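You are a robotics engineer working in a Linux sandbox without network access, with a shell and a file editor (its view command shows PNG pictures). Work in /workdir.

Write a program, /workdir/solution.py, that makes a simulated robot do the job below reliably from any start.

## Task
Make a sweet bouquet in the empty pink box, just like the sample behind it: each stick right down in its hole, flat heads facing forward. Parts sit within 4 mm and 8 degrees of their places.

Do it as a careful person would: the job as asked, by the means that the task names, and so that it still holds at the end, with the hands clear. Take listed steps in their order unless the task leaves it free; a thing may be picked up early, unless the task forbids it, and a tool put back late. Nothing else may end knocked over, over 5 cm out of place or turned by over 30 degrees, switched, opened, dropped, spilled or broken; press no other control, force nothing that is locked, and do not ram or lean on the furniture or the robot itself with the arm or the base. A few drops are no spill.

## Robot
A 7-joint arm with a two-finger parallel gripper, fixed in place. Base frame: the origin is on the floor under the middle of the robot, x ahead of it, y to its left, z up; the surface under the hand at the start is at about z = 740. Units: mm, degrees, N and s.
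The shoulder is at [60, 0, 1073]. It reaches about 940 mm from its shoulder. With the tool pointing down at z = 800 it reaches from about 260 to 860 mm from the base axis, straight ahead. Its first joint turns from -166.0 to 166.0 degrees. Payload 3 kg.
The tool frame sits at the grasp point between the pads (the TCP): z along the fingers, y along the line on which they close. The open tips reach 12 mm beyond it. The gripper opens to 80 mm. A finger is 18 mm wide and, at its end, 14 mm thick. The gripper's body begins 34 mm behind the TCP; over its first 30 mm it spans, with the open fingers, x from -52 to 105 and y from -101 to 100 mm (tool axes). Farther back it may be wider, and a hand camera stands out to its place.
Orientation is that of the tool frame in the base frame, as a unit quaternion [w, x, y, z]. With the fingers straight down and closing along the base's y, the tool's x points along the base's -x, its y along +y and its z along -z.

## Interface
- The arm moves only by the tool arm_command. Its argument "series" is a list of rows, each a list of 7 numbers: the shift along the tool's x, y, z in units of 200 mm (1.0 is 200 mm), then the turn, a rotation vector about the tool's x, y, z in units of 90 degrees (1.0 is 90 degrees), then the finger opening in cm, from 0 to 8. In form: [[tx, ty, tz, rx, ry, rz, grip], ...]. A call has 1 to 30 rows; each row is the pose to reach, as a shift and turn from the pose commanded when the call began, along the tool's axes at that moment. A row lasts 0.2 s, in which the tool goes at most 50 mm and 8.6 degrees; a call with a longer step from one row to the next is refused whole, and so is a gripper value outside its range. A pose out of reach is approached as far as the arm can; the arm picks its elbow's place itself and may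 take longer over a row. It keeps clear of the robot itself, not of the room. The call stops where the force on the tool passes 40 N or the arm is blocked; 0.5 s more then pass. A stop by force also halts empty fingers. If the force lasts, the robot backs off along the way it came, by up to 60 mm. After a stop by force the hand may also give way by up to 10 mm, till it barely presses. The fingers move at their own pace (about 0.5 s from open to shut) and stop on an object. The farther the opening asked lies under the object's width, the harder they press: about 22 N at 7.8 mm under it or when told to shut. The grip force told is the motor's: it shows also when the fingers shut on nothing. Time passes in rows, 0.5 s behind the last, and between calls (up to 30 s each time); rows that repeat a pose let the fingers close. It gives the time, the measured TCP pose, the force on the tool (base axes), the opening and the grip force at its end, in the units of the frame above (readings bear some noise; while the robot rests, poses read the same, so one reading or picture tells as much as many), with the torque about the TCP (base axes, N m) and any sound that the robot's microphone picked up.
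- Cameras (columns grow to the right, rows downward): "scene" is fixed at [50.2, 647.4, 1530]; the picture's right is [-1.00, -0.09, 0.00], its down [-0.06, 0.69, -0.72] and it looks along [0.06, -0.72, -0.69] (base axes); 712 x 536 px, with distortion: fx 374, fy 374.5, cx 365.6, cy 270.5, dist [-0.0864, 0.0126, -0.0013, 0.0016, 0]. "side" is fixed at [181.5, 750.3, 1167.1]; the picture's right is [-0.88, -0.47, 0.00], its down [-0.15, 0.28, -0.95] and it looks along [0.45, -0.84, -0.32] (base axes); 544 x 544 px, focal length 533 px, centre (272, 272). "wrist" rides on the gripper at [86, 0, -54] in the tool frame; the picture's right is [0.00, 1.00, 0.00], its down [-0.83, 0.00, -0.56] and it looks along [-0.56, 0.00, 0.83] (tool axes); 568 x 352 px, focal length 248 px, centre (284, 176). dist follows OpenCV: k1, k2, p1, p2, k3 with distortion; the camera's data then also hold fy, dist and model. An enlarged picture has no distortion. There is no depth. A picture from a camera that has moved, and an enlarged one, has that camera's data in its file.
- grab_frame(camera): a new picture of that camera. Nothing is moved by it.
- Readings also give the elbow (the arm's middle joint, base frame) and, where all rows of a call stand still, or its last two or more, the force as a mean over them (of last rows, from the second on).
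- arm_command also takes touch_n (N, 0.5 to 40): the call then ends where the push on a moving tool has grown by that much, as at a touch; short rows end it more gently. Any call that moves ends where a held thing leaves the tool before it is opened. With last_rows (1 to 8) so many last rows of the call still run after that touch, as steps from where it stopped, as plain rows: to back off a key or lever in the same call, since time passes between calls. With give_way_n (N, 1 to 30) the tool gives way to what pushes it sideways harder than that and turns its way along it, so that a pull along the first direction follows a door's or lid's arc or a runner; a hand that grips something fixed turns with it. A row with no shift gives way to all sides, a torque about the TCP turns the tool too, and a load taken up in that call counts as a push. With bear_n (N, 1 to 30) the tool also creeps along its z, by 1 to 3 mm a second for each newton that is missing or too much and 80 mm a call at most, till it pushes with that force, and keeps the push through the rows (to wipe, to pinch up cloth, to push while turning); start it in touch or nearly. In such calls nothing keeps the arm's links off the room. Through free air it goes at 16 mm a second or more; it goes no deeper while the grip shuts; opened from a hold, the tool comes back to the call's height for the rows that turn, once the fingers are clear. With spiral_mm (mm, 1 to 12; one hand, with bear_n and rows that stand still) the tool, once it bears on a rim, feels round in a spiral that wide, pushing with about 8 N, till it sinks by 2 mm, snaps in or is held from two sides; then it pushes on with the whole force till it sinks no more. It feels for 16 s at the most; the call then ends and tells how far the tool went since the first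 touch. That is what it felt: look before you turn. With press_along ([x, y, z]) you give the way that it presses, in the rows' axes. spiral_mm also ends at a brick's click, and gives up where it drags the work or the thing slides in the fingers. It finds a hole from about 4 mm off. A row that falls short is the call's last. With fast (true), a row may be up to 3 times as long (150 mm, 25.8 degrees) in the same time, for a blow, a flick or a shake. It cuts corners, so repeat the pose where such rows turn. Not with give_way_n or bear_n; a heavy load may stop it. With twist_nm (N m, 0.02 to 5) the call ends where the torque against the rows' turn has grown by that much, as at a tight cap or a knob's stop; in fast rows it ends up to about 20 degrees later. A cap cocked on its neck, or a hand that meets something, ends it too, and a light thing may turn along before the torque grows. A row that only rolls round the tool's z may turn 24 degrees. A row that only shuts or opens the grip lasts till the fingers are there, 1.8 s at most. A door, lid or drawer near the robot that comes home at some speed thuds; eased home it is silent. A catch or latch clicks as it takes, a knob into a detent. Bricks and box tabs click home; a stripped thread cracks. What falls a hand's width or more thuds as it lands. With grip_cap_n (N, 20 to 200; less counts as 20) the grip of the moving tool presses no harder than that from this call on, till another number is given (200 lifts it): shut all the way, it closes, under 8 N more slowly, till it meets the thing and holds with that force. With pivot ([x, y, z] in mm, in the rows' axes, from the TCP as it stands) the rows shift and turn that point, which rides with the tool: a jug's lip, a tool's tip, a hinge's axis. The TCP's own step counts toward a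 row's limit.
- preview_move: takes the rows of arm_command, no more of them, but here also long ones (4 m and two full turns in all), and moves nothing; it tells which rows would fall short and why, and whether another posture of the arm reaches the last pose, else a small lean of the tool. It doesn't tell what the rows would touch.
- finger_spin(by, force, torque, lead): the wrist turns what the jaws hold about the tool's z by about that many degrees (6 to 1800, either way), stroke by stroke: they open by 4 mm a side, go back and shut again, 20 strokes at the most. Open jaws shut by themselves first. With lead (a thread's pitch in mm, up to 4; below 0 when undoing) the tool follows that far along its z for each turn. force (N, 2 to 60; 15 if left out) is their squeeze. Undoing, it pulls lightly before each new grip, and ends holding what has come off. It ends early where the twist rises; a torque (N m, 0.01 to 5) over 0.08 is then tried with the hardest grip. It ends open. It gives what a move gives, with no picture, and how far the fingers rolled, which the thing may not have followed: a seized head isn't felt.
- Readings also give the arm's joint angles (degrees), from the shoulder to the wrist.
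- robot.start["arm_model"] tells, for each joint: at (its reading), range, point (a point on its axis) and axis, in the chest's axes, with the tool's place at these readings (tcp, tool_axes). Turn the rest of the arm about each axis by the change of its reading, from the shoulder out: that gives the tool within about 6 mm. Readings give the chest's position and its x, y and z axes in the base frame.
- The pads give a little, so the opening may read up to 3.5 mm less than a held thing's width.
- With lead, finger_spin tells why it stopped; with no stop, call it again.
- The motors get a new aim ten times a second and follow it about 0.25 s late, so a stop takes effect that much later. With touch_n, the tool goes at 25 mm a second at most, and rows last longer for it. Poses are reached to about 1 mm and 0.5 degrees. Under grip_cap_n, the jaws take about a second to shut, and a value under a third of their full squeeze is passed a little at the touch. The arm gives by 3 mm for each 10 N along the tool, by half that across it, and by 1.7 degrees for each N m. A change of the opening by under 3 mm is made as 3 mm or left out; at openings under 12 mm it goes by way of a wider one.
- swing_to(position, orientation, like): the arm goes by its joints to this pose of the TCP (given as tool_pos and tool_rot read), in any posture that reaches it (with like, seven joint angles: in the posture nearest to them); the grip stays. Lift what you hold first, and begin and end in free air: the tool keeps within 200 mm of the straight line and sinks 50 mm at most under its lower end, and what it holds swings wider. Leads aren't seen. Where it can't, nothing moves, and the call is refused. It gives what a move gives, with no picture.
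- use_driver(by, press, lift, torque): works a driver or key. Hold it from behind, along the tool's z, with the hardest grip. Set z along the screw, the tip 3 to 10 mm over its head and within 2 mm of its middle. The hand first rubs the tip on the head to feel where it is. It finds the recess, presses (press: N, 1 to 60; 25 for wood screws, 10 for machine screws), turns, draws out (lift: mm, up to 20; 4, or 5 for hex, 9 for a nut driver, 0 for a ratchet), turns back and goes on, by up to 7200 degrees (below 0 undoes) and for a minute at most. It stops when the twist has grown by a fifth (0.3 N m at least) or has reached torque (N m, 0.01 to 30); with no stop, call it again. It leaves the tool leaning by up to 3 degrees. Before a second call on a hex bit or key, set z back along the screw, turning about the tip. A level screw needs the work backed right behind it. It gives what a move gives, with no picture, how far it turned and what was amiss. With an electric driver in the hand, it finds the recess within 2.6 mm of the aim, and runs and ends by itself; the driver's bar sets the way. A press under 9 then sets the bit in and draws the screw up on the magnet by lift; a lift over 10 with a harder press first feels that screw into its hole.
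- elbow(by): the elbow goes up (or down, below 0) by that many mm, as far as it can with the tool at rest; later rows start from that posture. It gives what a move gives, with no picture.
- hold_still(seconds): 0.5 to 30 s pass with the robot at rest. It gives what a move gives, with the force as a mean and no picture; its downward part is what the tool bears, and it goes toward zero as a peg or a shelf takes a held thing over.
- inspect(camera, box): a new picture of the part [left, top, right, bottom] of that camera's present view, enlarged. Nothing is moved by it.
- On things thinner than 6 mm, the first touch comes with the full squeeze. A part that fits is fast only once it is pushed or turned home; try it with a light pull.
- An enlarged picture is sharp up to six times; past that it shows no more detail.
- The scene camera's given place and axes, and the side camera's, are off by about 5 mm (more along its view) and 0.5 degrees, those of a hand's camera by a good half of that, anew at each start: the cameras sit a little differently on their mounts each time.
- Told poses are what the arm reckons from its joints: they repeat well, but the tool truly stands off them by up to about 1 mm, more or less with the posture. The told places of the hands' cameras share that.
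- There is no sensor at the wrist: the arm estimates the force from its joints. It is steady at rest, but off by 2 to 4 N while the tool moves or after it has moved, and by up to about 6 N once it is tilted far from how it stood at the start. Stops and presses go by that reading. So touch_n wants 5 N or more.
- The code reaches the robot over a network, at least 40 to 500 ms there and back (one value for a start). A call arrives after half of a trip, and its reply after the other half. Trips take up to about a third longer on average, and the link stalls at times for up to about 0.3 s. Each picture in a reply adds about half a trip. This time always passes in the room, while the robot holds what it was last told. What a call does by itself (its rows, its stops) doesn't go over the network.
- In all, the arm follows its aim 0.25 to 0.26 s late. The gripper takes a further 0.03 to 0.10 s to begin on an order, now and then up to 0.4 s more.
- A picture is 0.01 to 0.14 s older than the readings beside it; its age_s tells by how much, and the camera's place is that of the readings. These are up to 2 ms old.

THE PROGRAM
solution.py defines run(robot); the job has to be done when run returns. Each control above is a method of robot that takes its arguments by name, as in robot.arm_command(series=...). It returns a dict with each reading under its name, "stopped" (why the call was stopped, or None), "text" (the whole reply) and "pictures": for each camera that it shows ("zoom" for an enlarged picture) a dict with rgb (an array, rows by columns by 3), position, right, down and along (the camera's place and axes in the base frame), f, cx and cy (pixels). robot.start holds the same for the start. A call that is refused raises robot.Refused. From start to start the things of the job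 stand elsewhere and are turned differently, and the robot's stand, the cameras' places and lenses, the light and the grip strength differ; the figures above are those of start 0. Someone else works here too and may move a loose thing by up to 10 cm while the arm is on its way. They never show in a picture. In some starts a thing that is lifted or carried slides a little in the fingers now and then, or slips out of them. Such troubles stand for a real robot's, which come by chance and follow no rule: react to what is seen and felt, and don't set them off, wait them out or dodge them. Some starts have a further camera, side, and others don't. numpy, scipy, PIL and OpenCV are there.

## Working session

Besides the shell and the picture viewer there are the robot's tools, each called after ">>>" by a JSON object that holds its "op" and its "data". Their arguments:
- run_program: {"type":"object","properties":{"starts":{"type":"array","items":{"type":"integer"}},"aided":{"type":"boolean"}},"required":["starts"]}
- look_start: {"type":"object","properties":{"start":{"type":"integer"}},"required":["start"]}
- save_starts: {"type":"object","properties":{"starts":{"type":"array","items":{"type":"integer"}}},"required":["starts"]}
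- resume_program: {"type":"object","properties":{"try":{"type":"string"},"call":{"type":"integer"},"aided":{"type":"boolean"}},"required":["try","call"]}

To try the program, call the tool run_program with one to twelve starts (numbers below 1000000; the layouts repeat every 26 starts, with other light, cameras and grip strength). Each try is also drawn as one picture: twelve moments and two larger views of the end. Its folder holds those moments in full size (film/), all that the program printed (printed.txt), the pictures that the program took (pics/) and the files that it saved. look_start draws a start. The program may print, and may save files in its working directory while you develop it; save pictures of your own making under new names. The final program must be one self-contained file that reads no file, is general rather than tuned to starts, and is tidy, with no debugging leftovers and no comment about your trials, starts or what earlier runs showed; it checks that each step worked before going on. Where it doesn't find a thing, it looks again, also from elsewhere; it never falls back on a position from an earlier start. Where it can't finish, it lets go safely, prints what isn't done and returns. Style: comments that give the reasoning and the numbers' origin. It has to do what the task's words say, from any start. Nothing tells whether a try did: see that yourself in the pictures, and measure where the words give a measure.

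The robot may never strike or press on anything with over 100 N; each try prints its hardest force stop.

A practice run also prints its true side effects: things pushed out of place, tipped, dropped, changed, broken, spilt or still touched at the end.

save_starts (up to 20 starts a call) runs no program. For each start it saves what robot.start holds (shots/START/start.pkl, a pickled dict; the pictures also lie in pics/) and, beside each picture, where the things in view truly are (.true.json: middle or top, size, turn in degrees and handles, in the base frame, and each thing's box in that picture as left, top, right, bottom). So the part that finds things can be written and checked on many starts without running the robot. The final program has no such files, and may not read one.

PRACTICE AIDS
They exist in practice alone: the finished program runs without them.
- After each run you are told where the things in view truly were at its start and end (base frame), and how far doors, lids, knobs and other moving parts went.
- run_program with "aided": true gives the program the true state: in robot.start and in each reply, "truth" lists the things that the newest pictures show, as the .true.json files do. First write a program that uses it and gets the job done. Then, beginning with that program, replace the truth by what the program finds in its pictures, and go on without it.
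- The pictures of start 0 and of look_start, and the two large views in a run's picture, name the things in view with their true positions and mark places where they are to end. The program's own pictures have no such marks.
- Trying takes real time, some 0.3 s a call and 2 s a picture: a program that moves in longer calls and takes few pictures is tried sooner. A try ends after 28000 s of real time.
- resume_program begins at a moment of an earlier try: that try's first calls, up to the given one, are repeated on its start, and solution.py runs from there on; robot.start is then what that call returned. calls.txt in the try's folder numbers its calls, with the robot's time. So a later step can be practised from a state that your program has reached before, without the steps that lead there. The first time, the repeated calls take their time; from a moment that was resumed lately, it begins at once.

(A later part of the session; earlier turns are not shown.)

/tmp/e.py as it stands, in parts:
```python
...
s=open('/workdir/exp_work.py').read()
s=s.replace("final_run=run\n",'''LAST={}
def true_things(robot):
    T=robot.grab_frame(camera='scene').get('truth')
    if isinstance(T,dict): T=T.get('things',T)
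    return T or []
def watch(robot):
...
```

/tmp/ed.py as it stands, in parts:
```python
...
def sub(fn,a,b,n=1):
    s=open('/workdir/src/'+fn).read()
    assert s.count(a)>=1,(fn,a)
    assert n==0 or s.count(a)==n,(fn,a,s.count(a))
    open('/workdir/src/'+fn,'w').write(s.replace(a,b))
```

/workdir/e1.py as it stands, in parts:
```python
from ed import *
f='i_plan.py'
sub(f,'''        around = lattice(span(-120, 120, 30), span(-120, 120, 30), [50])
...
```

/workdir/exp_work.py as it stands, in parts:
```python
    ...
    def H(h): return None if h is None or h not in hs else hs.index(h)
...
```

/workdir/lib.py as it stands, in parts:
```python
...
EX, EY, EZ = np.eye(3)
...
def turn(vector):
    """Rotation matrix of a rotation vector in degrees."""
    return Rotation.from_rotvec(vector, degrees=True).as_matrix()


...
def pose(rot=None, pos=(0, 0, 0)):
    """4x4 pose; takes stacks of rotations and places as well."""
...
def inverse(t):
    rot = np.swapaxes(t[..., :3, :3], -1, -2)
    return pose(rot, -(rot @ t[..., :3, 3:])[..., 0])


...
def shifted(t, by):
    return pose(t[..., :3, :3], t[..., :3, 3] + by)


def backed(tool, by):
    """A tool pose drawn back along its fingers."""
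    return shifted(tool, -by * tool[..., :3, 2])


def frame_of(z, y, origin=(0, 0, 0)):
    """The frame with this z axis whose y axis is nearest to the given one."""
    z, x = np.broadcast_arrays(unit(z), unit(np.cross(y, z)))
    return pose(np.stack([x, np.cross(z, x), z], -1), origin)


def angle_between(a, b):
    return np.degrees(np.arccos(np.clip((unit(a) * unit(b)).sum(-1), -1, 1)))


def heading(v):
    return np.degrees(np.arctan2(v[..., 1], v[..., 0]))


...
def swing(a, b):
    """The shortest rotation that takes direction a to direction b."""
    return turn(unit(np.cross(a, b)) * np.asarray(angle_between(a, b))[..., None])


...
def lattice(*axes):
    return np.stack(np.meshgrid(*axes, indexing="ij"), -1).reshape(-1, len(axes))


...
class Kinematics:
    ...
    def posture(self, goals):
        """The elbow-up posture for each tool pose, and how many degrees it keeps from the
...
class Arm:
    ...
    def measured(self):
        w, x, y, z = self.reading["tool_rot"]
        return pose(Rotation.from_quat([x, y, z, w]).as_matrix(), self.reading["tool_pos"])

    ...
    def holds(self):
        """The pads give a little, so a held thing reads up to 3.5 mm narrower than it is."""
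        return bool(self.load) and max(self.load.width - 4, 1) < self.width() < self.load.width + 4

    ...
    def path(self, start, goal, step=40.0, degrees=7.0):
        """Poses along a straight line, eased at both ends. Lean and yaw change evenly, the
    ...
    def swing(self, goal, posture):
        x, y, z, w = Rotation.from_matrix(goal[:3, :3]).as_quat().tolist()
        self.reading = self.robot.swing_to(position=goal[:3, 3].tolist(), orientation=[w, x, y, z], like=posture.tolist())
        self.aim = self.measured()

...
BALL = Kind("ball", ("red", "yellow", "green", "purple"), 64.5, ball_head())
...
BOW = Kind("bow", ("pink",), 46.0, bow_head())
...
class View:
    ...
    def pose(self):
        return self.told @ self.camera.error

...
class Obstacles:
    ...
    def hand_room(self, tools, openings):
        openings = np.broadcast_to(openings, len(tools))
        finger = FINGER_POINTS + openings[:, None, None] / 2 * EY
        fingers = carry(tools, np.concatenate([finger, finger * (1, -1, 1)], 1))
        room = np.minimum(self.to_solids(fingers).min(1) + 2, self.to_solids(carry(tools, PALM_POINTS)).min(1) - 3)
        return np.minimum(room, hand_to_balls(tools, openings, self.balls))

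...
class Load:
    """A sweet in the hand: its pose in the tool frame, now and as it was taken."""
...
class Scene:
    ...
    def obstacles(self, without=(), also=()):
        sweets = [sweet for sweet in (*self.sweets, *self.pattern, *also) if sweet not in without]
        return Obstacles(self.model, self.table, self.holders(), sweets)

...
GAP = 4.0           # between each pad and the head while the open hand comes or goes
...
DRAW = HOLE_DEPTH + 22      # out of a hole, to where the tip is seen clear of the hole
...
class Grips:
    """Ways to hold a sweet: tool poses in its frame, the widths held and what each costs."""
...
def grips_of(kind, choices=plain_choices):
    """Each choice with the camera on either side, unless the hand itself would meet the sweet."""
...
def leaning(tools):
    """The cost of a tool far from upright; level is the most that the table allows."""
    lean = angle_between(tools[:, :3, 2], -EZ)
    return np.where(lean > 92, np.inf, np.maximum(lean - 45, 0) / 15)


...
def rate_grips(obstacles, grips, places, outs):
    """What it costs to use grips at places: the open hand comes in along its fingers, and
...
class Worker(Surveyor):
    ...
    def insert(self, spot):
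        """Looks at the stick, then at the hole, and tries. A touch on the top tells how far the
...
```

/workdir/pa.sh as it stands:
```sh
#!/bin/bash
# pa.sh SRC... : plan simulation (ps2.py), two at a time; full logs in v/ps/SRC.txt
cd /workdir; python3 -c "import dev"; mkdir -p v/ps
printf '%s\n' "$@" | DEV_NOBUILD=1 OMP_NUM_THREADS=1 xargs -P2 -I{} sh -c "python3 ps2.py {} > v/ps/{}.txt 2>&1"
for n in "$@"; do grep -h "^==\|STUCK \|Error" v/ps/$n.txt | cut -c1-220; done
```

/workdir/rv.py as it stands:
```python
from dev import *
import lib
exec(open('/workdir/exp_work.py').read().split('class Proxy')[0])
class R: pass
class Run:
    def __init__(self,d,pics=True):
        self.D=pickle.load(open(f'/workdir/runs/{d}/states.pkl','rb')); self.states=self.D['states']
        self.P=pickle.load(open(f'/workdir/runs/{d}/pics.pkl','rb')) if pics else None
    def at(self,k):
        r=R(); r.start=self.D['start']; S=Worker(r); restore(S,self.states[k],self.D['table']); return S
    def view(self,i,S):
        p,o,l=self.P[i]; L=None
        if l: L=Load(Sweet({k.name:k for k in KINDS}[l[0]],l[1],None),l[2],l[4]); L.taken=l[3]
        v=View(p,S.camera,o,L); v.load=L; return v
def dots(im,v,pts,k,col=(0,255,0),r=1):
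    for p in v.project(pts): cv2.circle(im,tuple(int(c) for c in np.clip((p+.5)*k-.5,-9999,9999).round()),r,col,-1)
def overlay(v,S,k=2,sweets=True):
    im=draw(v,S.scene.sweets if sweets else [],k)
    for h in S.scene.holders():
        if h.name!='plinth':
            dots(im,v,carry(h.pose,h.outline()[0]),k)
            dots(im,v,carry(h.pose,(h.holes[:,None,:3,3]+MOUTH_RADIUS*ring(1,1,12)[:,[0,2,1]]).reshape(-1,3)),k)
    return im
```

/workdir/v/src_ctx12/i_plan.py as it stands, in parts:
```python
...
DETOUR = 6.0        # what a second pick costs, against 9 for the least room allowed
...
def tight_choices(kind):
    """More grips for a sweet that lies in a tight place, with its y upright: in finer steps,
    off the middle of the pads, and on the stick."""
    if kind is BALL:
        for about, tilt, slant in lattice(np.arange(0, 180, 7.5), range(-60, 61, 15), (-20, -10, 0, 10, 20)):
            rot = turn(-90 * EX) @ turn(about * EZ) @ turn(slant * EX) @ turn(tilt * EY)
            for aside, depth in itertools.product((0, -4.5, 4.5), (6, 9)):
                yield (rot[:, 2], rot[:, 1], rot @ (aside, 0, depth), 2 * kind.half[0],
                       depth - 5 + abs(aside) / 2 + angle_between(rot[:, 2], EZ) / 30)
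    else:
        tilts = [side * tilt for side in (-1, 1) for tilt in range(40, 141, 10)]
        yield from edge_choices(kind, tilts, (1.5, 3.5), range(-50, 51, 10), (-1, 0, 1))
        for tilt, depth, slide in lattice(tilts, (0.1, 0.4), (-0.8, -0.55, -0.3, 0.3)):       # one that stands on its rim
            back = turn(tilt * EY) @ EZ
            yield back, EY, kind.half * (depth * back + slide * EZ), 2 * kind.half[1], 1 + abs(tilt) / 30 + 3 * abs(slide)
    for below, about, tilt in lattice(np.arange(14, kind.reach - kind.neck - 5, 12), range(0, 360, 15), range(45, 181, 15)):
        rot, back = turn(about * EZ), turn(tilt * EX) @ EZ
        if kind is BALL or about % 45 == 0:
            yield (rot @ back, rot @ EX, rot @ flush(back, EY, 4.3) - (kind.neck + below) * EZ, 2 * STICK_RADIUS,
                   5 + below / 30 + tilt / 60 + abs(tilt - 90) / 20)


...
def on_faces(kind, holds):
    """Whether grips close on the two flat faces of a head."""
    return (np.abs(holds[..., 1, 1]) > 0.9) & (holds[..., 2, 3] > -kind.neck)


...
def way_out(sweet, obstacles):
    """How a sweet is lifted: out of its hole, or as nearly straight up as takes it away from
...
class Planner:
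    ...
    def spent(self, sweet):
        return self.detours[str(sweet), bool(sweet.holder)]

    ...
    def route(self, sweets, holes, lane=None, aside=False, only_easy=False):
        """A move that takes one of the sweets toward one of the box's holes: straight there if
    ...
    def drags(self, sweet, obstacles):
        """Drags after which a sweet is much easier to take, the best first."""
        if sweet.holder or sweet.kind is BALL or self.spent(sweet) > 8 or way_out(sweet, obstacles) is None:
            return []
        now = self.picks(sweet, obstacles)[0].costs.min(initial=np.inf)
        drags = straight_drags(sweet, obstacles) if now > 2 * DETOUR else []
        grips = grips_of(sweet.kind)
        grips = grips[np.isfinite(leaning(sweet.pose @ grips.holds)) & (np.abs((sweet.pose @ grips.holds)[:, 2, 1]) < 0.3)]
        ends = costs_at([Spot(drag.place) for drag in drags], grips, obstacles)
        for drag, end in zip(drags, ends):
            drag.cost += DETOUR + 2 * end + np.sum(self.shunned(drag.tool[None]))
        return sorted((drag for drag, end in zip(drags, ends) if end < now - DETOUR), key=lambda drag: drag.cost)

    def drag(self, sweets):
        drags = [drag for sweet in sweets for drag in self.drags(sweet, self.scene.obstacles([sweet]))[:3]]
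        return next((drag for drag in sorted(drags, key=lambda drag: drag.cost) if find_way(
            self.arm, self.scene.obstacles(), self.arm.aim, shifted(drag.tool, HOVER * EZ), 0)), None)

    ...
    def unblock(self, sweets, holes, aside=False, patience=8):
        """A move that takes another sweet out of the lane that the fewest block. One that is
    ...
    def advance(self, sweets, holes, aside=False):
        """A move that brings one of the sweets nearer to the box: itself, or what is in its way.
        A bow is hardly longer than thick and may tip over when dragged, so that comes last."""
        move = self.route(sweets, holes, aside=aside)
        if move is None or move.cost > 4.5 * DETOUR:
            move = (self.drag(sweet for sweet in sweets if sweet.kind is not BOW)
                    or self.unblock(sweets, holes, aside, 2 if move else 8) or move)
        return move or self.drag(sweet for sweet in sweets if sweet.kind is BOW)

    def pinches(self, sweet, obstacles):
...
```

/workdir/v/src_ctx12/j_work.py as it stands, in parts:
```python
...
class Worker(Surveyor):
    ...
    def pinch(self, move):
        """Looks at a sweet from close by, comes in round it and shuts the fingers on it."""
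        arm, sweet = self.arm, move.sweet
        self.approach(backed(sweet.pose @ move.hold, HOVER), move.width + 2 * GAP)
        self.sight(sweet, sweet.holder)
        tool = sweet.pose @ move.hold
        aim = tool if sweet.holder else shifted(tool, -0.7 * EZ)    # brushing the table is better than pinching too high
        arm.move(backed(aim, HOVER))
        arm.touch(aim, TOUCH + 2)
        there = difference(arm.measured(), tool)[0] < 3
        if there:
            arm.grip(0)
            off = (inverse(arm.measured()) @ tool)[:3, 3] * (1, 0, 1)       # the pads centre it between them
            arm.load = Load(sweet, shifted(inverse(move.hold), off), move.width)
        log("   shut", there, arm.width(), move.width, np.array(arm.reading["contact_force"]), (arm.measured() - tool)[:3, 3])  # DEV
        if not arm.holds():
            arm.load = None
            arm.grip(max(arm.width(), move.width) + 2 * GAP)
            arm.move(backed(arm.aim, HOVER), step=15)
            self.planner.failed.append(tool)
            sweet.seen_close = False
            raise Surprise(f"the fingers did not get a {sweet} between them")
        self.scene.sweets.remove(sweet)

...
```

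```bash
cd /workdir && cat ps2.py | head -70; python3 - <<'E'
from ed import *
sub('i_plan.py','''        if sweet.holder or sweet.kind is BALL or self.spent(sweet) > 8 or way_out(sweet, obstacles) is None:''','''        if sweet.holder or sweet.kind is BALL or self.spent(sweet) > 8:''')
sub('i_plan.py','''        A bow is hardly longer than thick and may tip over when dragged, so that comes last."""
        move = self.route(sweets, holes, aside=aside)
        if move is None or move.cost > 4.5 * DETOUR:
            move = (self.drag(sweet for sweet in sweets if sweet.kind is not BOW)
                    or self.unblock(sweets, holes, aside, 2 if move else 8) or move)
        return move or self.drag(sweet for sweet in sweets if sweet.kind is BOW)
''','''        Drags that may upset something come last: of a bow, which is hardly longer than thick,
        and of a sweet on which another one lies."""
        move = self.route(sweets, holes, aside=aside)
        if move and move.cost <= 4.5 * DETOUR:
            return move
        last = [sweet for sweet in sweets if sweet.kind is BOW or way_out(sweet, self.scene.obstacles([sweet])) is None]
        return (self.drag(sweet for sweet in sweets if sweet not in last)
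                or self.unblock(sweets, holes, aside, 2 if move else 8) or move or self.drag(last))
''')
E
./pa.sh 039_start167 11; cat v/ps/039_start167.txt | cut -c1-120
```

```text
"""ps2.py q|v SRC...   SRC = run dir (state 0) | layout number | rSEED (random layout)"""
import sys; sys.path.insert(0,'/workdir')
from rv import *
def world(n):
    sc,W=scene_of(WORLDS[n]); r=R(); r.start=W['start']; arm=Arm(r); arm.aim=W['aim']; arm.robot=None; return Planner(arm,sc)
def random_world(seed):
    rng=np.random.default_rng(seed); P=world(seed%26); sc=P.scene; front=sc.sample.pose[:3,1]
    for s in sc.sweets:
        if not s.holder:
            row={BALL:-1,SWIRL:0,BOW:0}.get(s.kind,1)
            c=[(abs((h.pose[:3,:3]@h.holes[k,:3,3])@h.pose[:3,1]*np.sign(h.pose[:3,1]@front)-61.7*row)+20*((k%3==1)!=(s.kind is BOW)),i,k) for i,h in enumerate(sc.stands) for k in sc.free_holes(h)]
            _,i,k=min(c); s.holder,s.hole=sc.stands[i],k; s.pose=s.holder.seat(k,s.kind)
    b0=sc.box.pose
    for _ in range(200):
        p=pose(turn(rng.uniform(0,360)*EZ),b0[:3,3]+(*rng.uniform(-30,30,2),0)); rim=carry(p,sc.box.outline()[0])-20*EZ
        if min(o.distance(rim).min() for o in sc.holders() if o is not sc.box)>8 and sc.table.distance(rim).min()>8: sc.box.pose=p; break
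    right=max(sc.stands,key=lambda h:h.pose[:3,3]@sc.sample.pose[:3,0]); kit=[s for s in sc.sweets if s.colour!='purple']
    w=np.array([{BALL:1 if s.holder is right else .1,SWIRL:1 if s.holder is right else .5,TOFFEE:1 if s.holder is right else .6,STAR:.04,BOW:.1}[s.kind] for s in kit])
    loose=[kit[i] for i in rng.choice(len(kit),rng.integers(2,7),False,w/w.sum())]
    for s in loose: sc.sweets.remove(s)
    for s in loose:
        ob=sc.obstacles(); B=s.kind.body
        def floor(pts):
            z=np.full(pts.shape[:-1],sc.table.z)
            for h in sc.holders():
                q=pts.copy(); q[...,2]=h.pose[2,3]-10; z=np.where(h.distance(q)<0,np.maximum(z,h.pose[2,3]),z)
            return z
        for it in range(4000):
            yaw=turn(rng.uniform(0,360)*EZ); xy=s.pose[:2,3]+rng.normal(0,75,2)
            ps=np.array([pose(yaw@turn(a*EY)@frame_of(EX,EZ)[:3,:3],(*xy,0)) for a in np.arange(-40,41,1.)]); pts=carry(ps,B[:,:3])
            z=(floor(pts)+B[:,3]-pts[...,2]).max(1); i=(z+.1*(ps[:,2,:3]@s.kind.tip)).argmin(); p=shifted(ps[i],(z[i]+.3)*EZ)
            up=z[i]>sc.table.z+25; sl=abs(i-40)
            if sl>28 or up and (s.kind is BALL or rng.random()<.6) or not up and sl>12 and rng.random()<.9: continue
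            if (sc.box.distance(pts[i]*(1,1,0)+770*EZ)<2).any(): continue
            if ob.sweet_room(s.kind,shifted(p,1*EZ)[None])[0]>0 and np.linalg.norm(xy-(60,0))<875 and sc.table.inside(p[:3,3])>72 and sc.table.inside(carry(p,s.kind.tip))>4: break
        s.pose,s.holder,s.hole=p,None,None; sc.sweets.append(s)
    return P
def source(src):
    if src.isdigit(): return world(int(src))
    if src[0]=='r': return random_world(int(src[1:]))
    P=Run(src,False).at(0).planner; P.arm.robot=None; return P
def apply(P,m,rng):
    sc,arm,s=P.scene,P.arm,m.sweet
    if isinstance(m,Drag):
        s.pose=m.place; P.note(m); arm.aim=shifted(m.tool,m.by+HOVER*EZ); return
    if s.holder and (s.holder,s.hole)==(m.spot.holder,m.spot.hole): P.rightings[s.hole]+=1; s.fault=0
    else:
        P.note(m)
        s.fault=1.1*(s.kind is not BALL and not on_faces(s.kind,m.hold))
    s.pose,s.holder,s.hole=m.spot.pose,m.spot.holder,m.spot.hole; arm.aim=backed(s.pose@m.hold,HOVER)
    if not s.holder:
        s.pose=frame_of(unit(s.pose[:3,2]*(1,1,0)+1e-6*EX),EZ*(1 if s.pose[2,1]>=0 else -1),(*s.pose[:2,3],sc.table.z+s.kind.half[1]+.3))
        if s.kind is BALL: t=carry(s.pose,s.kind.tip); s.pose=pose(turn(rng.normal(0,15)*EZ),t)@pose(pos=-t)@s.pose
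def simstate2(src,k):
    P=pickle.load(open(f'/workdir/v/ps/{src}.pkl','rb')); tb=P[0]; Q=pickle.loads(P[1][k]); Q.scene.table=tb; return Q
def sim(src,verbose):
    P=source(src); sc,arm=P.scene,P.arm; T=time.time(); n=0; log=[]; rng=np.random.default_rng(1); keep=[]; worst=0
    while n<60 and time.time()-T<800:
        t=time.time(); arm.reading={'joint angles':arm.model.posture(arm.aim[None])[0][0]}
        tb=sc.table; sc.table=None; keep.append(pickle.dumps(P)); sc.table=tb
        m=P.next_move()
        if not m: break
        log.append(f'{n:2d} '+describe(m)+f' {time.time()-t:.0f}s'); n+=1; apply(P,m,rng)
    pickle.dump((sc.table,keep),open(f'/workdir/v/ps/{src}.pkl','wb'))
    if sc.unfilled(): log.append(f'STUCK {sc.unfilled()} '+str([(str(s),s.holder and s.holder.name,s.pose[:3,3].round().tolist(),len(P.picks(s,sc.obstacles([s]))[0])) for s in sc.kit()]))
    print('==',src,n,'moves',round(time.time()-T),'s','drags',sum('DRAG' in l for l in log),'table',sum('->table' in l for l in log),'emptied',sum(P.emptied.values()),'unsquared',[s.hole for s in sc.sweets if s.fault>1 and sc.placed(s)],'STUCK'*bool(sc.unfilled()))
    for l in log: print('  ',l)
if __name__=='__main__':
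    for s in sys.argv[1:]: sim(s,True); sys.stdout.flush()
== 039_start167 28 moves 107 s drags 3 table 1 emptied 0 unsquared [0] 
== 11 27 moves 109 s drags 3 table 1 emptied 0 unsquared [0] 
== 039_start167 28 moves 107 s drags 3 table 1 emptied 0 unsquared [0] 
    0 orange toffee DRAG [  5. -30.] lean 30 cost 78.6 7s
    1 orange toffee loose->stand 6 long tilt 90 lean 10,90 cost 32.0 6s
    2 green ball stand8->box 3 ball tilt 0 lean 0,2 cost 0.0 3s
    3 red ball stand7->box 1 ball tilt 0 lean 1,14 cost 0.0 2s
    4 red ball stand2->box 5 ball tilt 15 lean 14,14 cost 0.5 2s
    5 yellow ball stand0->box 4 ball tilt 15 lean 16,21 cost 0.5 2s
    6 yellow ball loose->stand 7 ball tilt 90 lean 4,90 cost 13.7 4s
    7 yellow ball stand7->box 2 ball tilt 0 lean 0,7 cost 0.0 2s
    8 blue swirl DRAG [ 60. 104.] lean 0 cost 31.2 8s
    9 gold star stand2->stand 0 face tilt 0 lean 2,0 cost 6.0 9s
   10 orange toffee stand6->stand 2 face tilt 0 lean 0,0 cost 6.0 7s
   11 pink swirl loose->stand 6 face tilt 60 lean 20,60 cost 33.2 8s
   12 orange toffee DRAG [-138.  116.] lean 20 cost 31.5 4s
   13 blue swirl stand5->box 6 edge tilt 29 lean 29,20 cost 3.0 4s
   14 blue swirl box6->box 6 face tilt 0 lean 12,12 cost 0.0 0s
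   15 pink swirl stand6->box 7 face tilt 0 lean 0,4 cost 0.0 4s
   16 pink swirl stand3->stand 0 edge tilt 50 lean 49,50 cost 14.1 6s
   17 pink swirl stand0->box 8 face tilt 0 lean 0,4 cost 0.0 4s
   18 blue swirl loose->table None edge tilt 90 lean 0,0 cost 33.2 8s
   19 blue swirl loose->stand 0 edge tilt 50 lean 40,50 cost 18.5 4s
   20 blue swirl stand0->box 9 face tilt 0 lean 0,12 cost 0.0 2s
   21 gold star stand0->box 10 face tilt 0 lean 0,17 cost 0.0 2s
   22 orange toffee stand6->box 11 face tilt 0 lean 2,9 cost 0.0 2s
   23 gold star stand7->box 14 face tilt 0 lean 2,17 cost 0.0 2s
   24 pink bow stand4->box 0 edge tilt 15 lean 15,15 cost 3.6 2s
   25 orange toffee stand2->box 12 face tilt 0 lean 0,2 cost 0.0 2s
   26 orange toffee loose->stand 4 edge tilt 80 lean 10,80 cost 24.9 3s
   27 orange toffee stand4->box 13 face tilt 0 lean 0,9 cost 0.0 1s
```

```bash
cd /workdir && sed -i "s/P=Run(src,False).at(0).planner; P.arm.robot=None; return P/P=Run(src.split(':')[0],False).at(int((src+':0').split(':')[1])).planner; P.arm.robot=None; return P/" ps2.py && ./pa.sh 039_start167:11 039_start167:28; cat v/ps/039_start167:11.txt v/ps/039_start167:28.txt | cut -c1-120; sed -n '/^#8 /,/^#11 /p' runs/039_start167/log.txt | cut -c1-200; python3 - <<'E'
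import sys; sys.path.insert(0,'/workdir')
from rv import *
R_=Run('039_start167',False)
for k in (0,8,9,11,12,15,22,28):
    S=R_.at(k); print(k,[ (h.pose[:2,3].round(1),heading(h.pose[:3,0]).round(1)) for h in S.scene.stands],[s.pose[:3,3].round(1) for s in S.scene.sweets if not s.holder and s.colour=='pink'])
E
```

```text
== 039_start167:11 18 moves 153 s drags 0 table 0 emptied 3 unsquared [0] STUCK
   STUCK [8, 13] [('orange toffee', None, [875.0, 231.0, 747.0], 0), ('pink swirl', None, [863.0, 188.0, 761.0], 0)]
== 039_start167:28 0 moves 18 s drags 0 table 0 emptied 0 unsquared [] STUCK
   STUCK [8, 13] [('pink swirl', None, [864.0, 187.0, 761.0], 0), ('orange toffee', None, [876.0, 231.0, 747.0], 0)]
== 039_start167:11 18 moves 153 s drags 0 table 0 emptied 3 unsquared [0] STUCK
    0 gold star stand2->stand 0 face tilt 0 lean 2,0 cost 6.0 8s
    1 orange toffee stand6->stand 2 face tilt 0 lean 2,0 cost 6.0 6s
    2 blue swirl stand5->box 9 edge tilt 15 lean 14,19 cost 2.0 9s
    3 blue swirl box9->box 9 face tilt 0 lean 12,12 cost 0.0 0s
    4 pink swirl stand3->stand 0 edge tilt 50 lean 49,50 cost 14.1 11s
    5 pink swirl stand0->stand 6 face tilt 0 lean 0,0 cost 9.0 6s
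    6 blue swirl box6->stand 8 face tilt 0 lean 12,0 cost 6.0 7s
    7 pink swirl stand6->box 7 face tilt 0 lean 0,4 cost 0.0 6s
    8 pink swirl box7->stand 6 face tilt 0 lean 4,0 cost 12.0 6s
    9 pink swirl stand6->box 7 face tilt 0 lean 0,4 cost 0.0 6s
   10 pink swirl box7->stand 6 face tilt 0 lean 4,0 cost 15.0 6s
   11 pink swirl stand6->box 7 face tilt 0 lean 0,4 cost 0.0 6s
   12 blue swirl stand8->box 6 face tilt 0 lean 0,12 cost 0.0 9s
   13 gold star stand0->box 10 face tilt 0 lean 0,17 cost 0.0 10s
   14 orange toffee stand6->box 11 face tilt 0 lean 2,9 cost 0.0 9s
   15 gold star stand7->box 14 face tilt 0 lean 2,17 cost 0.0 9s
   16 pink bow stand4->box 0 edge tilt 15 lean 15,15 cost 3.6 8s
   17 orange toffee stand2->box 12 face tilt 0 lean 0,2 cost 0.0 11s
   STUCK [8, 13] [('orange toffee', None, [875.0, 231.0, 747.0], 0), ('pink swirl', None, [863.0, 188.0, 761.0], 0)]
== 039_start167:28 0 moves 18 s drags 0 table 0 emptied 0 unsquared [] STUCK
   STUCK [8, 13] [('pink swirl', None, [864.0, 187.0, 761.0], 0), ('orange toffee', None, [876.0, 231.0, 747.0], 0)]
#8 call 228 pic 67 plan 11s blue swirl DRAG [ 60. 104.] lean 0 cost 31.2
   sight 62.5 [-0.6  1.  -0. ] [-0.1  0.2 -0. ]
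   press [-0.3 -0.6 -4.1]
      settle 56.5 56.3
   lies [-112.6  -30.7   72.8] 124.6 64.8
SURPRISE a blue swirl does not lie where it was left
SURVEY [657.  342.1 746. ] pics 70 75 33 s lacking [] ['orange toffee [875. 231. 747.] q0.73', 'pink swirl [863. 188. 761.] q0.52', 'blue swirl [716. 380. 746.] q0.88']
   check 3 100.0 [ 0.8 -0.1  1. ] 0
   check 1 98.2 [-1.6 -0.1 -0.5] 0
   check 5 100.0 [ 2.3 -0.4 -0.7] 0
   check 4 100.0 [ 2.3 -0.3  0.3] 0
   check 2 100.0 [-2.3  0.1  0.5] 0
      TRUE moved swirl lollipop [696.0, 346.0, 746.0] yaw 150.0 tilt 90 70
#9 call 257 pic 78 plan 5s blue swirl loose->box 6 edge tilt 80 lean 10,81 cost 16.5
   sight 70.0 [-0.6 -0.2 -0. ] [-0. -0.  0.]
   shut True 38.4 40.0 [-1.7 -0.8  0.6] [-0.1  0.6 -0.7]
   load True turn [ 0.   0.7 -0.6] tip [0.5 1.  1.2] w 38.4 at [ 80. -40.   0.]
   holder True [-0.1 -0.3] 0.0
   down -1.5 False [-3.7 -1.5  2.2]
   sight 95.0 [-1.2 -2.7 -0.8] [ 0.1 -1.8 -0.3]
      TRUE moved swirl lollipop [505.0, 306.0, 813.0] yaw 63.0 tilt 14 206
#10 call 277 pic 82 plan 0s blue swirl box6->box 6 face tilt 0 lean 14,12 cost 0.0
   holder True [0.5 0.5] 0.0
   sight 100.0 [ 0.1 -0.2 -0.2] [ 0.2 -0.1 -0.1]
   shut True 12.0 12.0 [-2.2 -1.9 -1.5] [-0.   0.2 -0. ]
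   down -0.3 False [-3.2 -2.2  4.4]
#11 call 288 pic 83 plan 8s gold star stand2->stand 0 face tilt 0 lean 2,0 cost 6.0
0 [(array([732.7, 192.6]), np.float64(135.0)), (array([340.4, 573.3]), np.float64(-44.4))] [array([864.5, 186.9, 760.9])]
8 [(array([733.3, 192.1]), np.float64(135.3)), (array([340.2, 574.1]), np.float64(-44.3))] [array([864.5, 186.9, 760.9])]
9 [(array([733.4, 192.1]), np.float64(135.3)), (array([340.8, 573.4]), np.float64(-44.3))] [array([862.9, 188.1, 761.4])]
11 [(array([733.4, 192.1]), np.float64(135.3)), (array([340.8, 573.4]), np.float64(-44.3))] [array([862.9, 188.1, 761.4])]
12 [(array([733.3, 192.3]), np.float64(135.3)), (array([340.6, 573.4]), np.float64(-44.4))] [array([862.9, 188.1, 761.4])]
15 [(array([733.2, 192.2]), np.float64(135.4)), (array([340.5, 573.6]), np.float64(-44.4))] [array([862.9, 188.1, 761.4])]
22 [(array([731.9, 190.2]), np.float64(134.8)), (array([340.3, 573.3]), np.float64(-44.3))] [array([863.9, 187.1, 760.9])]
28 [(array([731.9, 190.2]), np.float64(134.8)), (array([339.8, 572.4]), np.float64(-44.3))] [array([863.9, 187.1, 760.9])]
```

```bash
cd /workdir && cat > /tmp/t3.py <<'E'
import sys; sys.path.insert(0,'/workdir')
from rv import *
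R_=Run('039_start167',False)
for k in (0,11,28):
    S=R_.at(k); sc=S.scene; s=[s for s in sc.sweets if not s.holder and s.colour=='pink'][0]; kind=s.kind
    ob=sc.obstacles([s]+[o for o in sc.sweets if o.holder and o.colour!='purple'])
    tilts = [side * tilt for side in (-1, 1) for tilt in range(30, 141, 10)]
    par=lattice(tilts,(0.1,0.4,0.7),(-0.8,-0.55,-0.3,0,0.3),(-20,-10,0,10,20),(-1,1)); H=[]
    for tilt,depth,slide,slant,sg in par:
        rot=turn(tilt*EY)@turn(slant*EX); back=turn(tilt*EY)@EZ
        H.append(frame_of(-rot[:,2],sg*rot[:,1],kind.half*(depth*back+slide*EZ)))
    g=Grips(H,12+20*np.sin(np.radians(np.abs(par[:,3]))),np.zeros(len(H)))
    c=rate_grips(ob,g,s.pose,DRAW*EZ)
    print(k,np.isfinite(c).sum())
    for j in np.argsort(c)[:8]: print('  ',par[j],c[j].round(1),g.holds[j,:3,3].round())
    g=grips_of(kind,tight_choices); g=g[g.widths<5]; T=s.pose@g.holds; ok=np.isfinite(leaning(T)); g=g[ok]; T=T[ok]
    hand=np.min([ob.hand_room(backed(T,by),g.widths+2*GAP) for by in (0,20,40,60)],0); q,sl=ob.model.posture(T)
    for j in np.argsort(-np.minimum(hand,2*sl-8))[:4]: print('   stick',hand[j].round(1),sl[j].round(),g.holds[j,:3,3].round(),angle_between(T[j,:3,2],-EZ).round())
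E
python3 /tmp/t3.py
```

```text
0 6
   [70.   0.7 -0.8 10.   1. ] 9.7 [ 13.   0. -11.]
   [70.   0.7 -0.8 10.  -1. ] 14.9 [ 13.   0. -11.]
   [60.   0.7 -0.8  0.  -1. ] 20.1 [12.  0. -9.]
   [60.   0.4 -0.8  0.  -1. ] 20.4 [  7.   0. -12.]
   [70.   0.7 -0.6 10.   1. ] 31.4 [13.  0. -6.]
   [70.   0.7 -0.6 10.  -1. ] 31.4 [13.  0. -6.]
   [140.    0.7  -0.3  10.   -1. ] inf [  9.   0. -17.]
   [140.    0.7  -0.3  10.    1. ] inf [  9.   0. -17.]
   stick 2.4 -1.0 [ 10.  -0. -34.] 5.0
   stick -3.9 -1.0 [ 10.  -0. -34.] 25.0
   stick -0.2 -1.0 [  8.  -0. -34.] 10.0
   stick 1.4 -1.0 [  8.  -0. -58.] 10.0
11 2
   [70.   0.7 -0.8 10.   1. ] 9.6 [ 13.   0. -11.]
   [70.   0.7 -0.8 10.  -1. ] 13.4 [ 13.   0. -11.]
   [140.    0.7  -0.3  10.   -1. ] inf [  9.   0. -17.]
   [140.    0.7  -0.3  10.    1. ] inf [  9.   0. -17.]
   [140.    0.7  -0.3  20.   -1. ] inf [  9.   0. -17.]
   [140.    0.7  -0.3  20.    1. ] inf [  9.   0. -17.]
   [140.    0.7   0.  -20.   -1. ] inf [  9.   0. -11.]
   [140.    0.7   0.  -20.    1. ] inf [  9.   0. -11.]
   stick 3.2 -1.0 [ 10.  -0. -34.] 6.0
   stick -1.4 -1.0 [ 10.  -0. -34.] 25.0
   stick 0.2 -1.0 [  8.  -0. -34.] 10.0
   stick 2.2 -1.0 [ 10.  -0. -58.] 6.0
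28 2
   [70.   0.7 -0.8 10.   1. ] 25.3 [ 13.   0. -11.]
   [70.   0.7 -0.8 10.  -1. ] 32.2 [ 13.   0. -11.]
   [140.    0.7  -0.3  10.   -1. ] inf [  9.   0. -17.]
   [140.    0.7  -0.3  10.    1. ] inf [  9.   0. -17.]
   [140.    0.7  -0.3  20.   -1. ] inf [  9.   0. -17.]
   [140.    0.7  -0.3  20.    1. ] inf [  9.   0. -17.]
   [140.    0.7   0.  -20.   -1. ] inf [  9.   0. -11.]
   [140.    0.7   0.  -20.    1. ] inf [  9.   0. -11.]
   stick 2.4 -1.0 [ 10.  -0. -34.] 6.0
   stick -3.0 -1.0 [ 10.  -0. -34.] 25.0
   stick -0.4 -1.0 [  8.  -0. -34.] 10.0
   stick 1.1 -1.0 [  8.  -0. -58.] 10.0
```

```bash
cd /workdir && cat src/a_geom.py | sed -n 1,105p; grep -n "def stick_in_hand" -A48 src/f_sweets.py
```

```text
import functools
import itertools
from collections import Counter

import cv2
import numpy as np
from scipy import ndimage
from scipy.optimize import least_squares
from scipy.spatial import cKDTree
from scipy.spatial.transform import Rotation

# ---------------------------------------------------------------- geometry

EX, EY, EZ = np.eye(3)
DOWN = np.diag([-1.0, 1.0, -1.0])       # fingers down, closing along the base's y


def unit(v):
    v = np.asarray(v, float)
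    return v / np.maximum(np.linalg.norm(v, axis=-1, keepdims=True), 1e-9)


def turn(vector):
    """Rotation matrix of a rotation vector in degrees."""
    return Rotation.from_rotvec(vector, degrees=True).as_matrix()


def turn_of(matrix):
    return Rotation.from_matrix(matrix).as_rotvec(degrees=True)


def pose(rot=None, pos=(0, 0, 0)):
    """4x4 pose; takes stacks of rotations and places as well."""
    rot = np.eye(3) if rot is None else np.asarray(rot, float)
    pos = np.asarray(pos, float)
    out = np.zeros(np.broadcast_shapes(rot.shape[:-2], pos.shape[:-1]) + (4, 4))
    out[..., :3, :3], out[..., :3, 3], out[..., 3, 3] = rot, pos, 1
    return out


def inverse(t):
    rot = np.swapaxes(t[..., :3, :3], -1, -2)
    return pose(rot, -(rot @ t[..., :3, 3:])[..., 0])


def carry(t, points):
    """Points given in the frame t (or in each of a stack), in the frame that t is given in."""
    origin = t[:3, 3] if t.ndim == 2 else t[:, None, :3, 3]
    return np.asarray(points, float) @ np.swapaxes(t[..., :3, :3], -1, -2) + origin


def shifted(t, by):
    return pose(t[..., :3, :3], t[..., :3, 3] + by)


def backed(tool, by):
    """A tool pose drawn back along its fingers."""
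    return shifted(tool, -by * tool[..., :3, 2])


def frame_of(z, y, origin=(0, 0, 0)):
    """The frame with this z axis whose y axis is nearest to the given one."""
    z, x = np.broadcast_arrays(unit(z), unit(np.cross(y, z)))
    return pose(np.stack([x, np.cross(z, x), z], -1), origin)


def angle_between(a, b):
    return np.degrees(np.arccos(np.clip((unit(a) * unit(b)).sum(-1), -1, 1)))


def heading(v):
    return np.degrees(np.arctan2(v[..., 1], v[..., 0]))


def wrap(degrees, period=360):
    return (degrees + period / 2) % period - period / 2


def swing(a, b):
    """The shortest rotation that takes direction a to direction b."""
    return turn(unit(np.cross(a, b)) * np.asarray(angle_between(a, b))[..., None])


def lean_and_yaw(rot):
    """A tool orientation as a yaw about the vertical, then a lean (rotation vector)."""
    lean = swing(-EZ, rot[..., :, 2])
    return turn_of(lean), heading(-(np.swapaxes(lean, -1, -2) @ rot)[..., :, 0])


def difference(a, b):
    """How far two poses are apart, in mm and in degrees."""
    return np.linalg.norm((a - b)[:3, 3]), np.linalg.norm(turn_of(a[:3, :3].T @ b[:3, :3]))


def between(a, b, share):
    return pose(turn(share * turn_of(b[:3, :3] @ a[:3, :3].T)) @ a[:3, :3], (a + share * (b - a))[:3, 3])


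def lattice(*axes):
    return np.stack(np.meshgrid(*axes, indexing="ij"), -1).reshape(-1, len(axes))


def span(low, high, step):
    return np.linspace(low, high, max(2, int(np.ceil((high - low) / step)) + 1))

170:def stick_in_hand(view, load):
171-    """The grip that lays a held stick on the grey line that a view shows against wood;
172-    None if there is no such line. A sweet turns in the pads by some 6
173-    degrees about their line of closing, and by 2 otherwise."""
174-    kind, across = load.sweet.kind, load.taken[:3, :2]
175-    units = lattice(span(-3, 3, 0.06), span(-3, 3, 0.06))
176-    spread = np.linalg.cholesky(across.T @ np.diag([2, 6, 2]) ** 2 @ across)
177-    grips = pose(turn(units @ spread.T @ across.T)) @ load.taken
178-    prior = view.tool @ load.taken
179-    ray = unit(carry(prior, kind.tip) - view.eye) @ prior[:3, :3]
180-    line = -span(kind.neck + 4, kind.reach, 2)[:, None] * EZ
181-    # seen aslant, a stick ends in the rim of its chamfered tip
182-    places = carry(view.tool @ grips, np.r_[line, line[-1:] + TIP_RADIUS * ray[2] * unit(ray * (1, 1, 0))])
183-    pixels = view.project(places)
184-    steps, pixels, scale = np.diff(pixels, axis=1), (pixels[:, 1:] + pixels[:, :-1]) / 2, view.scale(places[:, 1:])
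185-    aside = unit(steps.sum(1, keepdims=True))[..., ::-1] * (1, -1) * (STICK_RADIUS * scale)[..., None]
186-    grey = -view.tone[..., 0] - view.tone[..., 1]       # 0.5 on a stick, 0.15 at most on wood
187-    sides = [view.sample(grey, pixels + 0.5 * side * aside) - view.sample(grey, pixels + 1.8 * side * aside) for side in (-1, 1)]
188-    blind = widened(view.fingers, 4)
189-    fill_hull(blind, view.project(carry(prior, 1.15 * kind.head)))
190-    lengths = np.linalg.norm(steps, axis=-1) / scale * (1 - view.sample(blind, pixels, outside=1))
191-    evidence = ((np.clip(np.minimum(*sides) / 0.3, 0, 1) - 0.35) * lengths).sum(1)
192-    best = np.argmax(evidence - (units ** 2).sum(1) / 8)
193-    if evidence[best] < 5:
194-        return None
195-    last = np.flatnonzero(lengths[best] > 0)[-1]
196-    end, way = pixels[best, last], unit(steps[best].sum(0))
197-    beyond = end + np.outer(span(2, 5, 1), way) * scale[best, last]
198-    ends = (not view.sample(blind, beyond, outside=1).any()
199-            and view.sample(grey, beyond).mean() < 0.8 * np.median(view.sample(grey, pixels[best, -8:])))
200-    # The line is known to 0.6 mm and its end, if that is seen, to 1.5 mm. Where this says
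201-    # little of the turn, the odds decide: most sweets stay as they were taken.
202-    off = (pixels[:, last] - end) @ np.array([ends * way / 1.5, way[::-1] * (1, -1) / 0.6]).T / scale[best, last]
203-    return grips[np.argmin((off ** 2).sum(1) + 2 * np.log1p(9 * (units ** 2).sum(1)))]
204-
205-
206-def search_sample(sample, views, top, box):
207-    """The sample's sweets hide its top, so it is found by them: as the pose near the box
208-    that has the most heads over its holes, at the height of whichever kind. A head is a
209-    patch of its own size; a larger patch of that colour counts for nothing."""
210-    step, half, border = 5.0, 700.0, 28
211-    maps = []
212-    for kind in KINDS:
213-        cells = level_grid(box.pose[:3, 3], half, step, top + kind.reach - HOLE_DEPTH)
214-        shares = [hits / (seen + 1) for hits, seen in (plan_view(views, [colour], cells) for colour in kind.colours)]
215-        maps.append(np.max([ndimage.gaussian_filter(share, 1.2) - ndimage.gaussian_filter(share, 7)
216-                            for share in shares], 0).astype(np.float32))
217-    inner, best = len(cells) - 2 * border, (0, None)
218-    for yaw in range(0, 360, 4):
```

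```bash
cd /workdir && python3 - <<'E'
from ed import *
sub('i_plan.py','''        for tilt, depth, slide in lattice(tilts, (0.1, 0.4), (-0.8, -0.55, -0.3, 0.3)):       # one that stands on its rim
            back = turn(tilt * EY) @ EZ
            yield back, EY, kind.half * (depth * back + slide * EZ), 2 * kind.half[1], 1 + abs(tilt) / 30 + 3 * abs(slide)
''','''        for tilt, depth, slide, slant in lattice(tilts, (0.1, 0.4, 0.7), (-0.8, -0.55, -0.3, 0.3), (0, -10, 10)):
            rot = turn(tilt * EY) @ turn(slant * EX)        # for one that stands on its rim
            yield (rot[:, 2], rot[:, 1], kind.half * (depth * turn(tilt * EY) @ EZ + slide * EZ), 2 * kind.half[1],
                   abs(tilt) / 30 + 3 * abs(slide) + 8 * depth ** 2 + abs(slant) / 2)
''')
sub('j_work.py','''            off = (inverse(arm.measured()) @ tool)[:3, 3] * (1, 0, 1)       # the pads centre it between them
            arm.load = Load(sweet, shifted(inverse(move.hold), off), move.width)
''','''            # the pads centre it between them, and square a head that they take by its faces
            grip = shifted(inverse(move.hold), (inverse(arm.measured()) @ tool)[:3, 3] * (1, 0, 1))
            if sweet.kind is not BALL and on_faces(sweet.kind, move.hold):
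                grip = pose(swing(grip[:3, 1], grip[1, 1] * EY)) @ grip
            arm.load = Load(sweet, grip, move.width)
''')
E
./pa.sh 039_start167:11 039_start167:28;  cat v/ps/039_start167:11.txt v/ps/039_start167:28.txt | cut -c1-120
```

```text
== 039_start167:11 18 moves 63 s drags 1 table 0 emptied 0 unsquared [0] 
== 039_start167:28 8 moves 41 s drags 1 table 1 emptied 1 unsquared [] 
== 039_start167:11 18 moves 63 s drags 1 table 0 emptied 0 unsquared [0] 
    0 gold star stand2->stand 8 face tilt 0 lean 2,0 cost 6.0 9s
    1 orange toffee stand6->stand 2 face tilt 0 lean 2,0 cost 6.0 6s
    2 gold star stand8->stand 0 face tilt 0 lean 0,0 cost 9.0 9s
    3 orange toffee stand2->stand 2 face tilt 0 lean 0,0 cost 9.0 9s
    4 pink swirl loose->stand 6 face tilt 70 lean 15,70 cost 31.0 7s
    5 orange toffee DRAG [-138.  116.] lean 20 cost 31.2 2s
    6 blue swirl stand5->box 9 edge tilt 15 lean 14,19 cost 2.0 2s
    7 blue swirl box9->box 9 face tilt 0 lean 12,12 cost 0.0 0s
    8 pink swirl stand6->box 7 face tilt 0 lean 0,4 cost 0.0 2s
    9 pink swirl stand3->stand 0 edge tilt 50 lean 49,50 cost 14.1 4s
   10 pink swirl stand0->box 8 face tilt 0 lean 0,4 cost 0.0 2s
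   11 gold star stand0->box 10 face tilt 0 lean 0,17 cost 0.0 2s
   12 orange toffee stand6->box 11 face tilt 0 lean 2,9 cost 0.0 2s
   13 gold star stand7->box 14 face tilt 0 lean 2,17 cost 0.0 2s
   14 pink bow stand4->box 0 edge tilt 15 lean 15,15 cost 3.6 2s
   15 orange toffee stand2->box 12 face tilt 0 lean 0,2 cost 0.0 2s
   16 orange toffee loose->stand 5 edge tilt 70 lean 20,70 cost 24.3 3s
   17 orange toffee stand5->box 13 face tilt 0 lean 0,9 cost 0.0 1s
== 039_start167:28 8 moves 41 s drags 1 table 1 emptied 1 unsquared [] 
    0 pink swirl loose->table None face tilt 70 lean 16,15 cost 73.8 13s
    1 orange toffee DRAG [-138.  116.] lean 20 cost 31.7 4s
    2 orange toffee box12->stand 0 face tilt 0 lean 3,0 cost 9.0 8s
    3 pink swirl loose->stand 5 edge tilt 50 lean 40,50 cost 16.0 10s
    4 pink swirl stand5->box 8 face tilt 15 lean 15,19 cost 0.5 1s
    5 orange toffee stand0->box 12 face tilt 0 lean 0,2 cost 0.0 2s
    6 orange toffee loose->stand 0 edge tilt 70 lean 20,70 cost 24.2 3s
    7 orange toffee stand0->box 13 face tilt 0 lean 0,9 cost 0.0 1s
```

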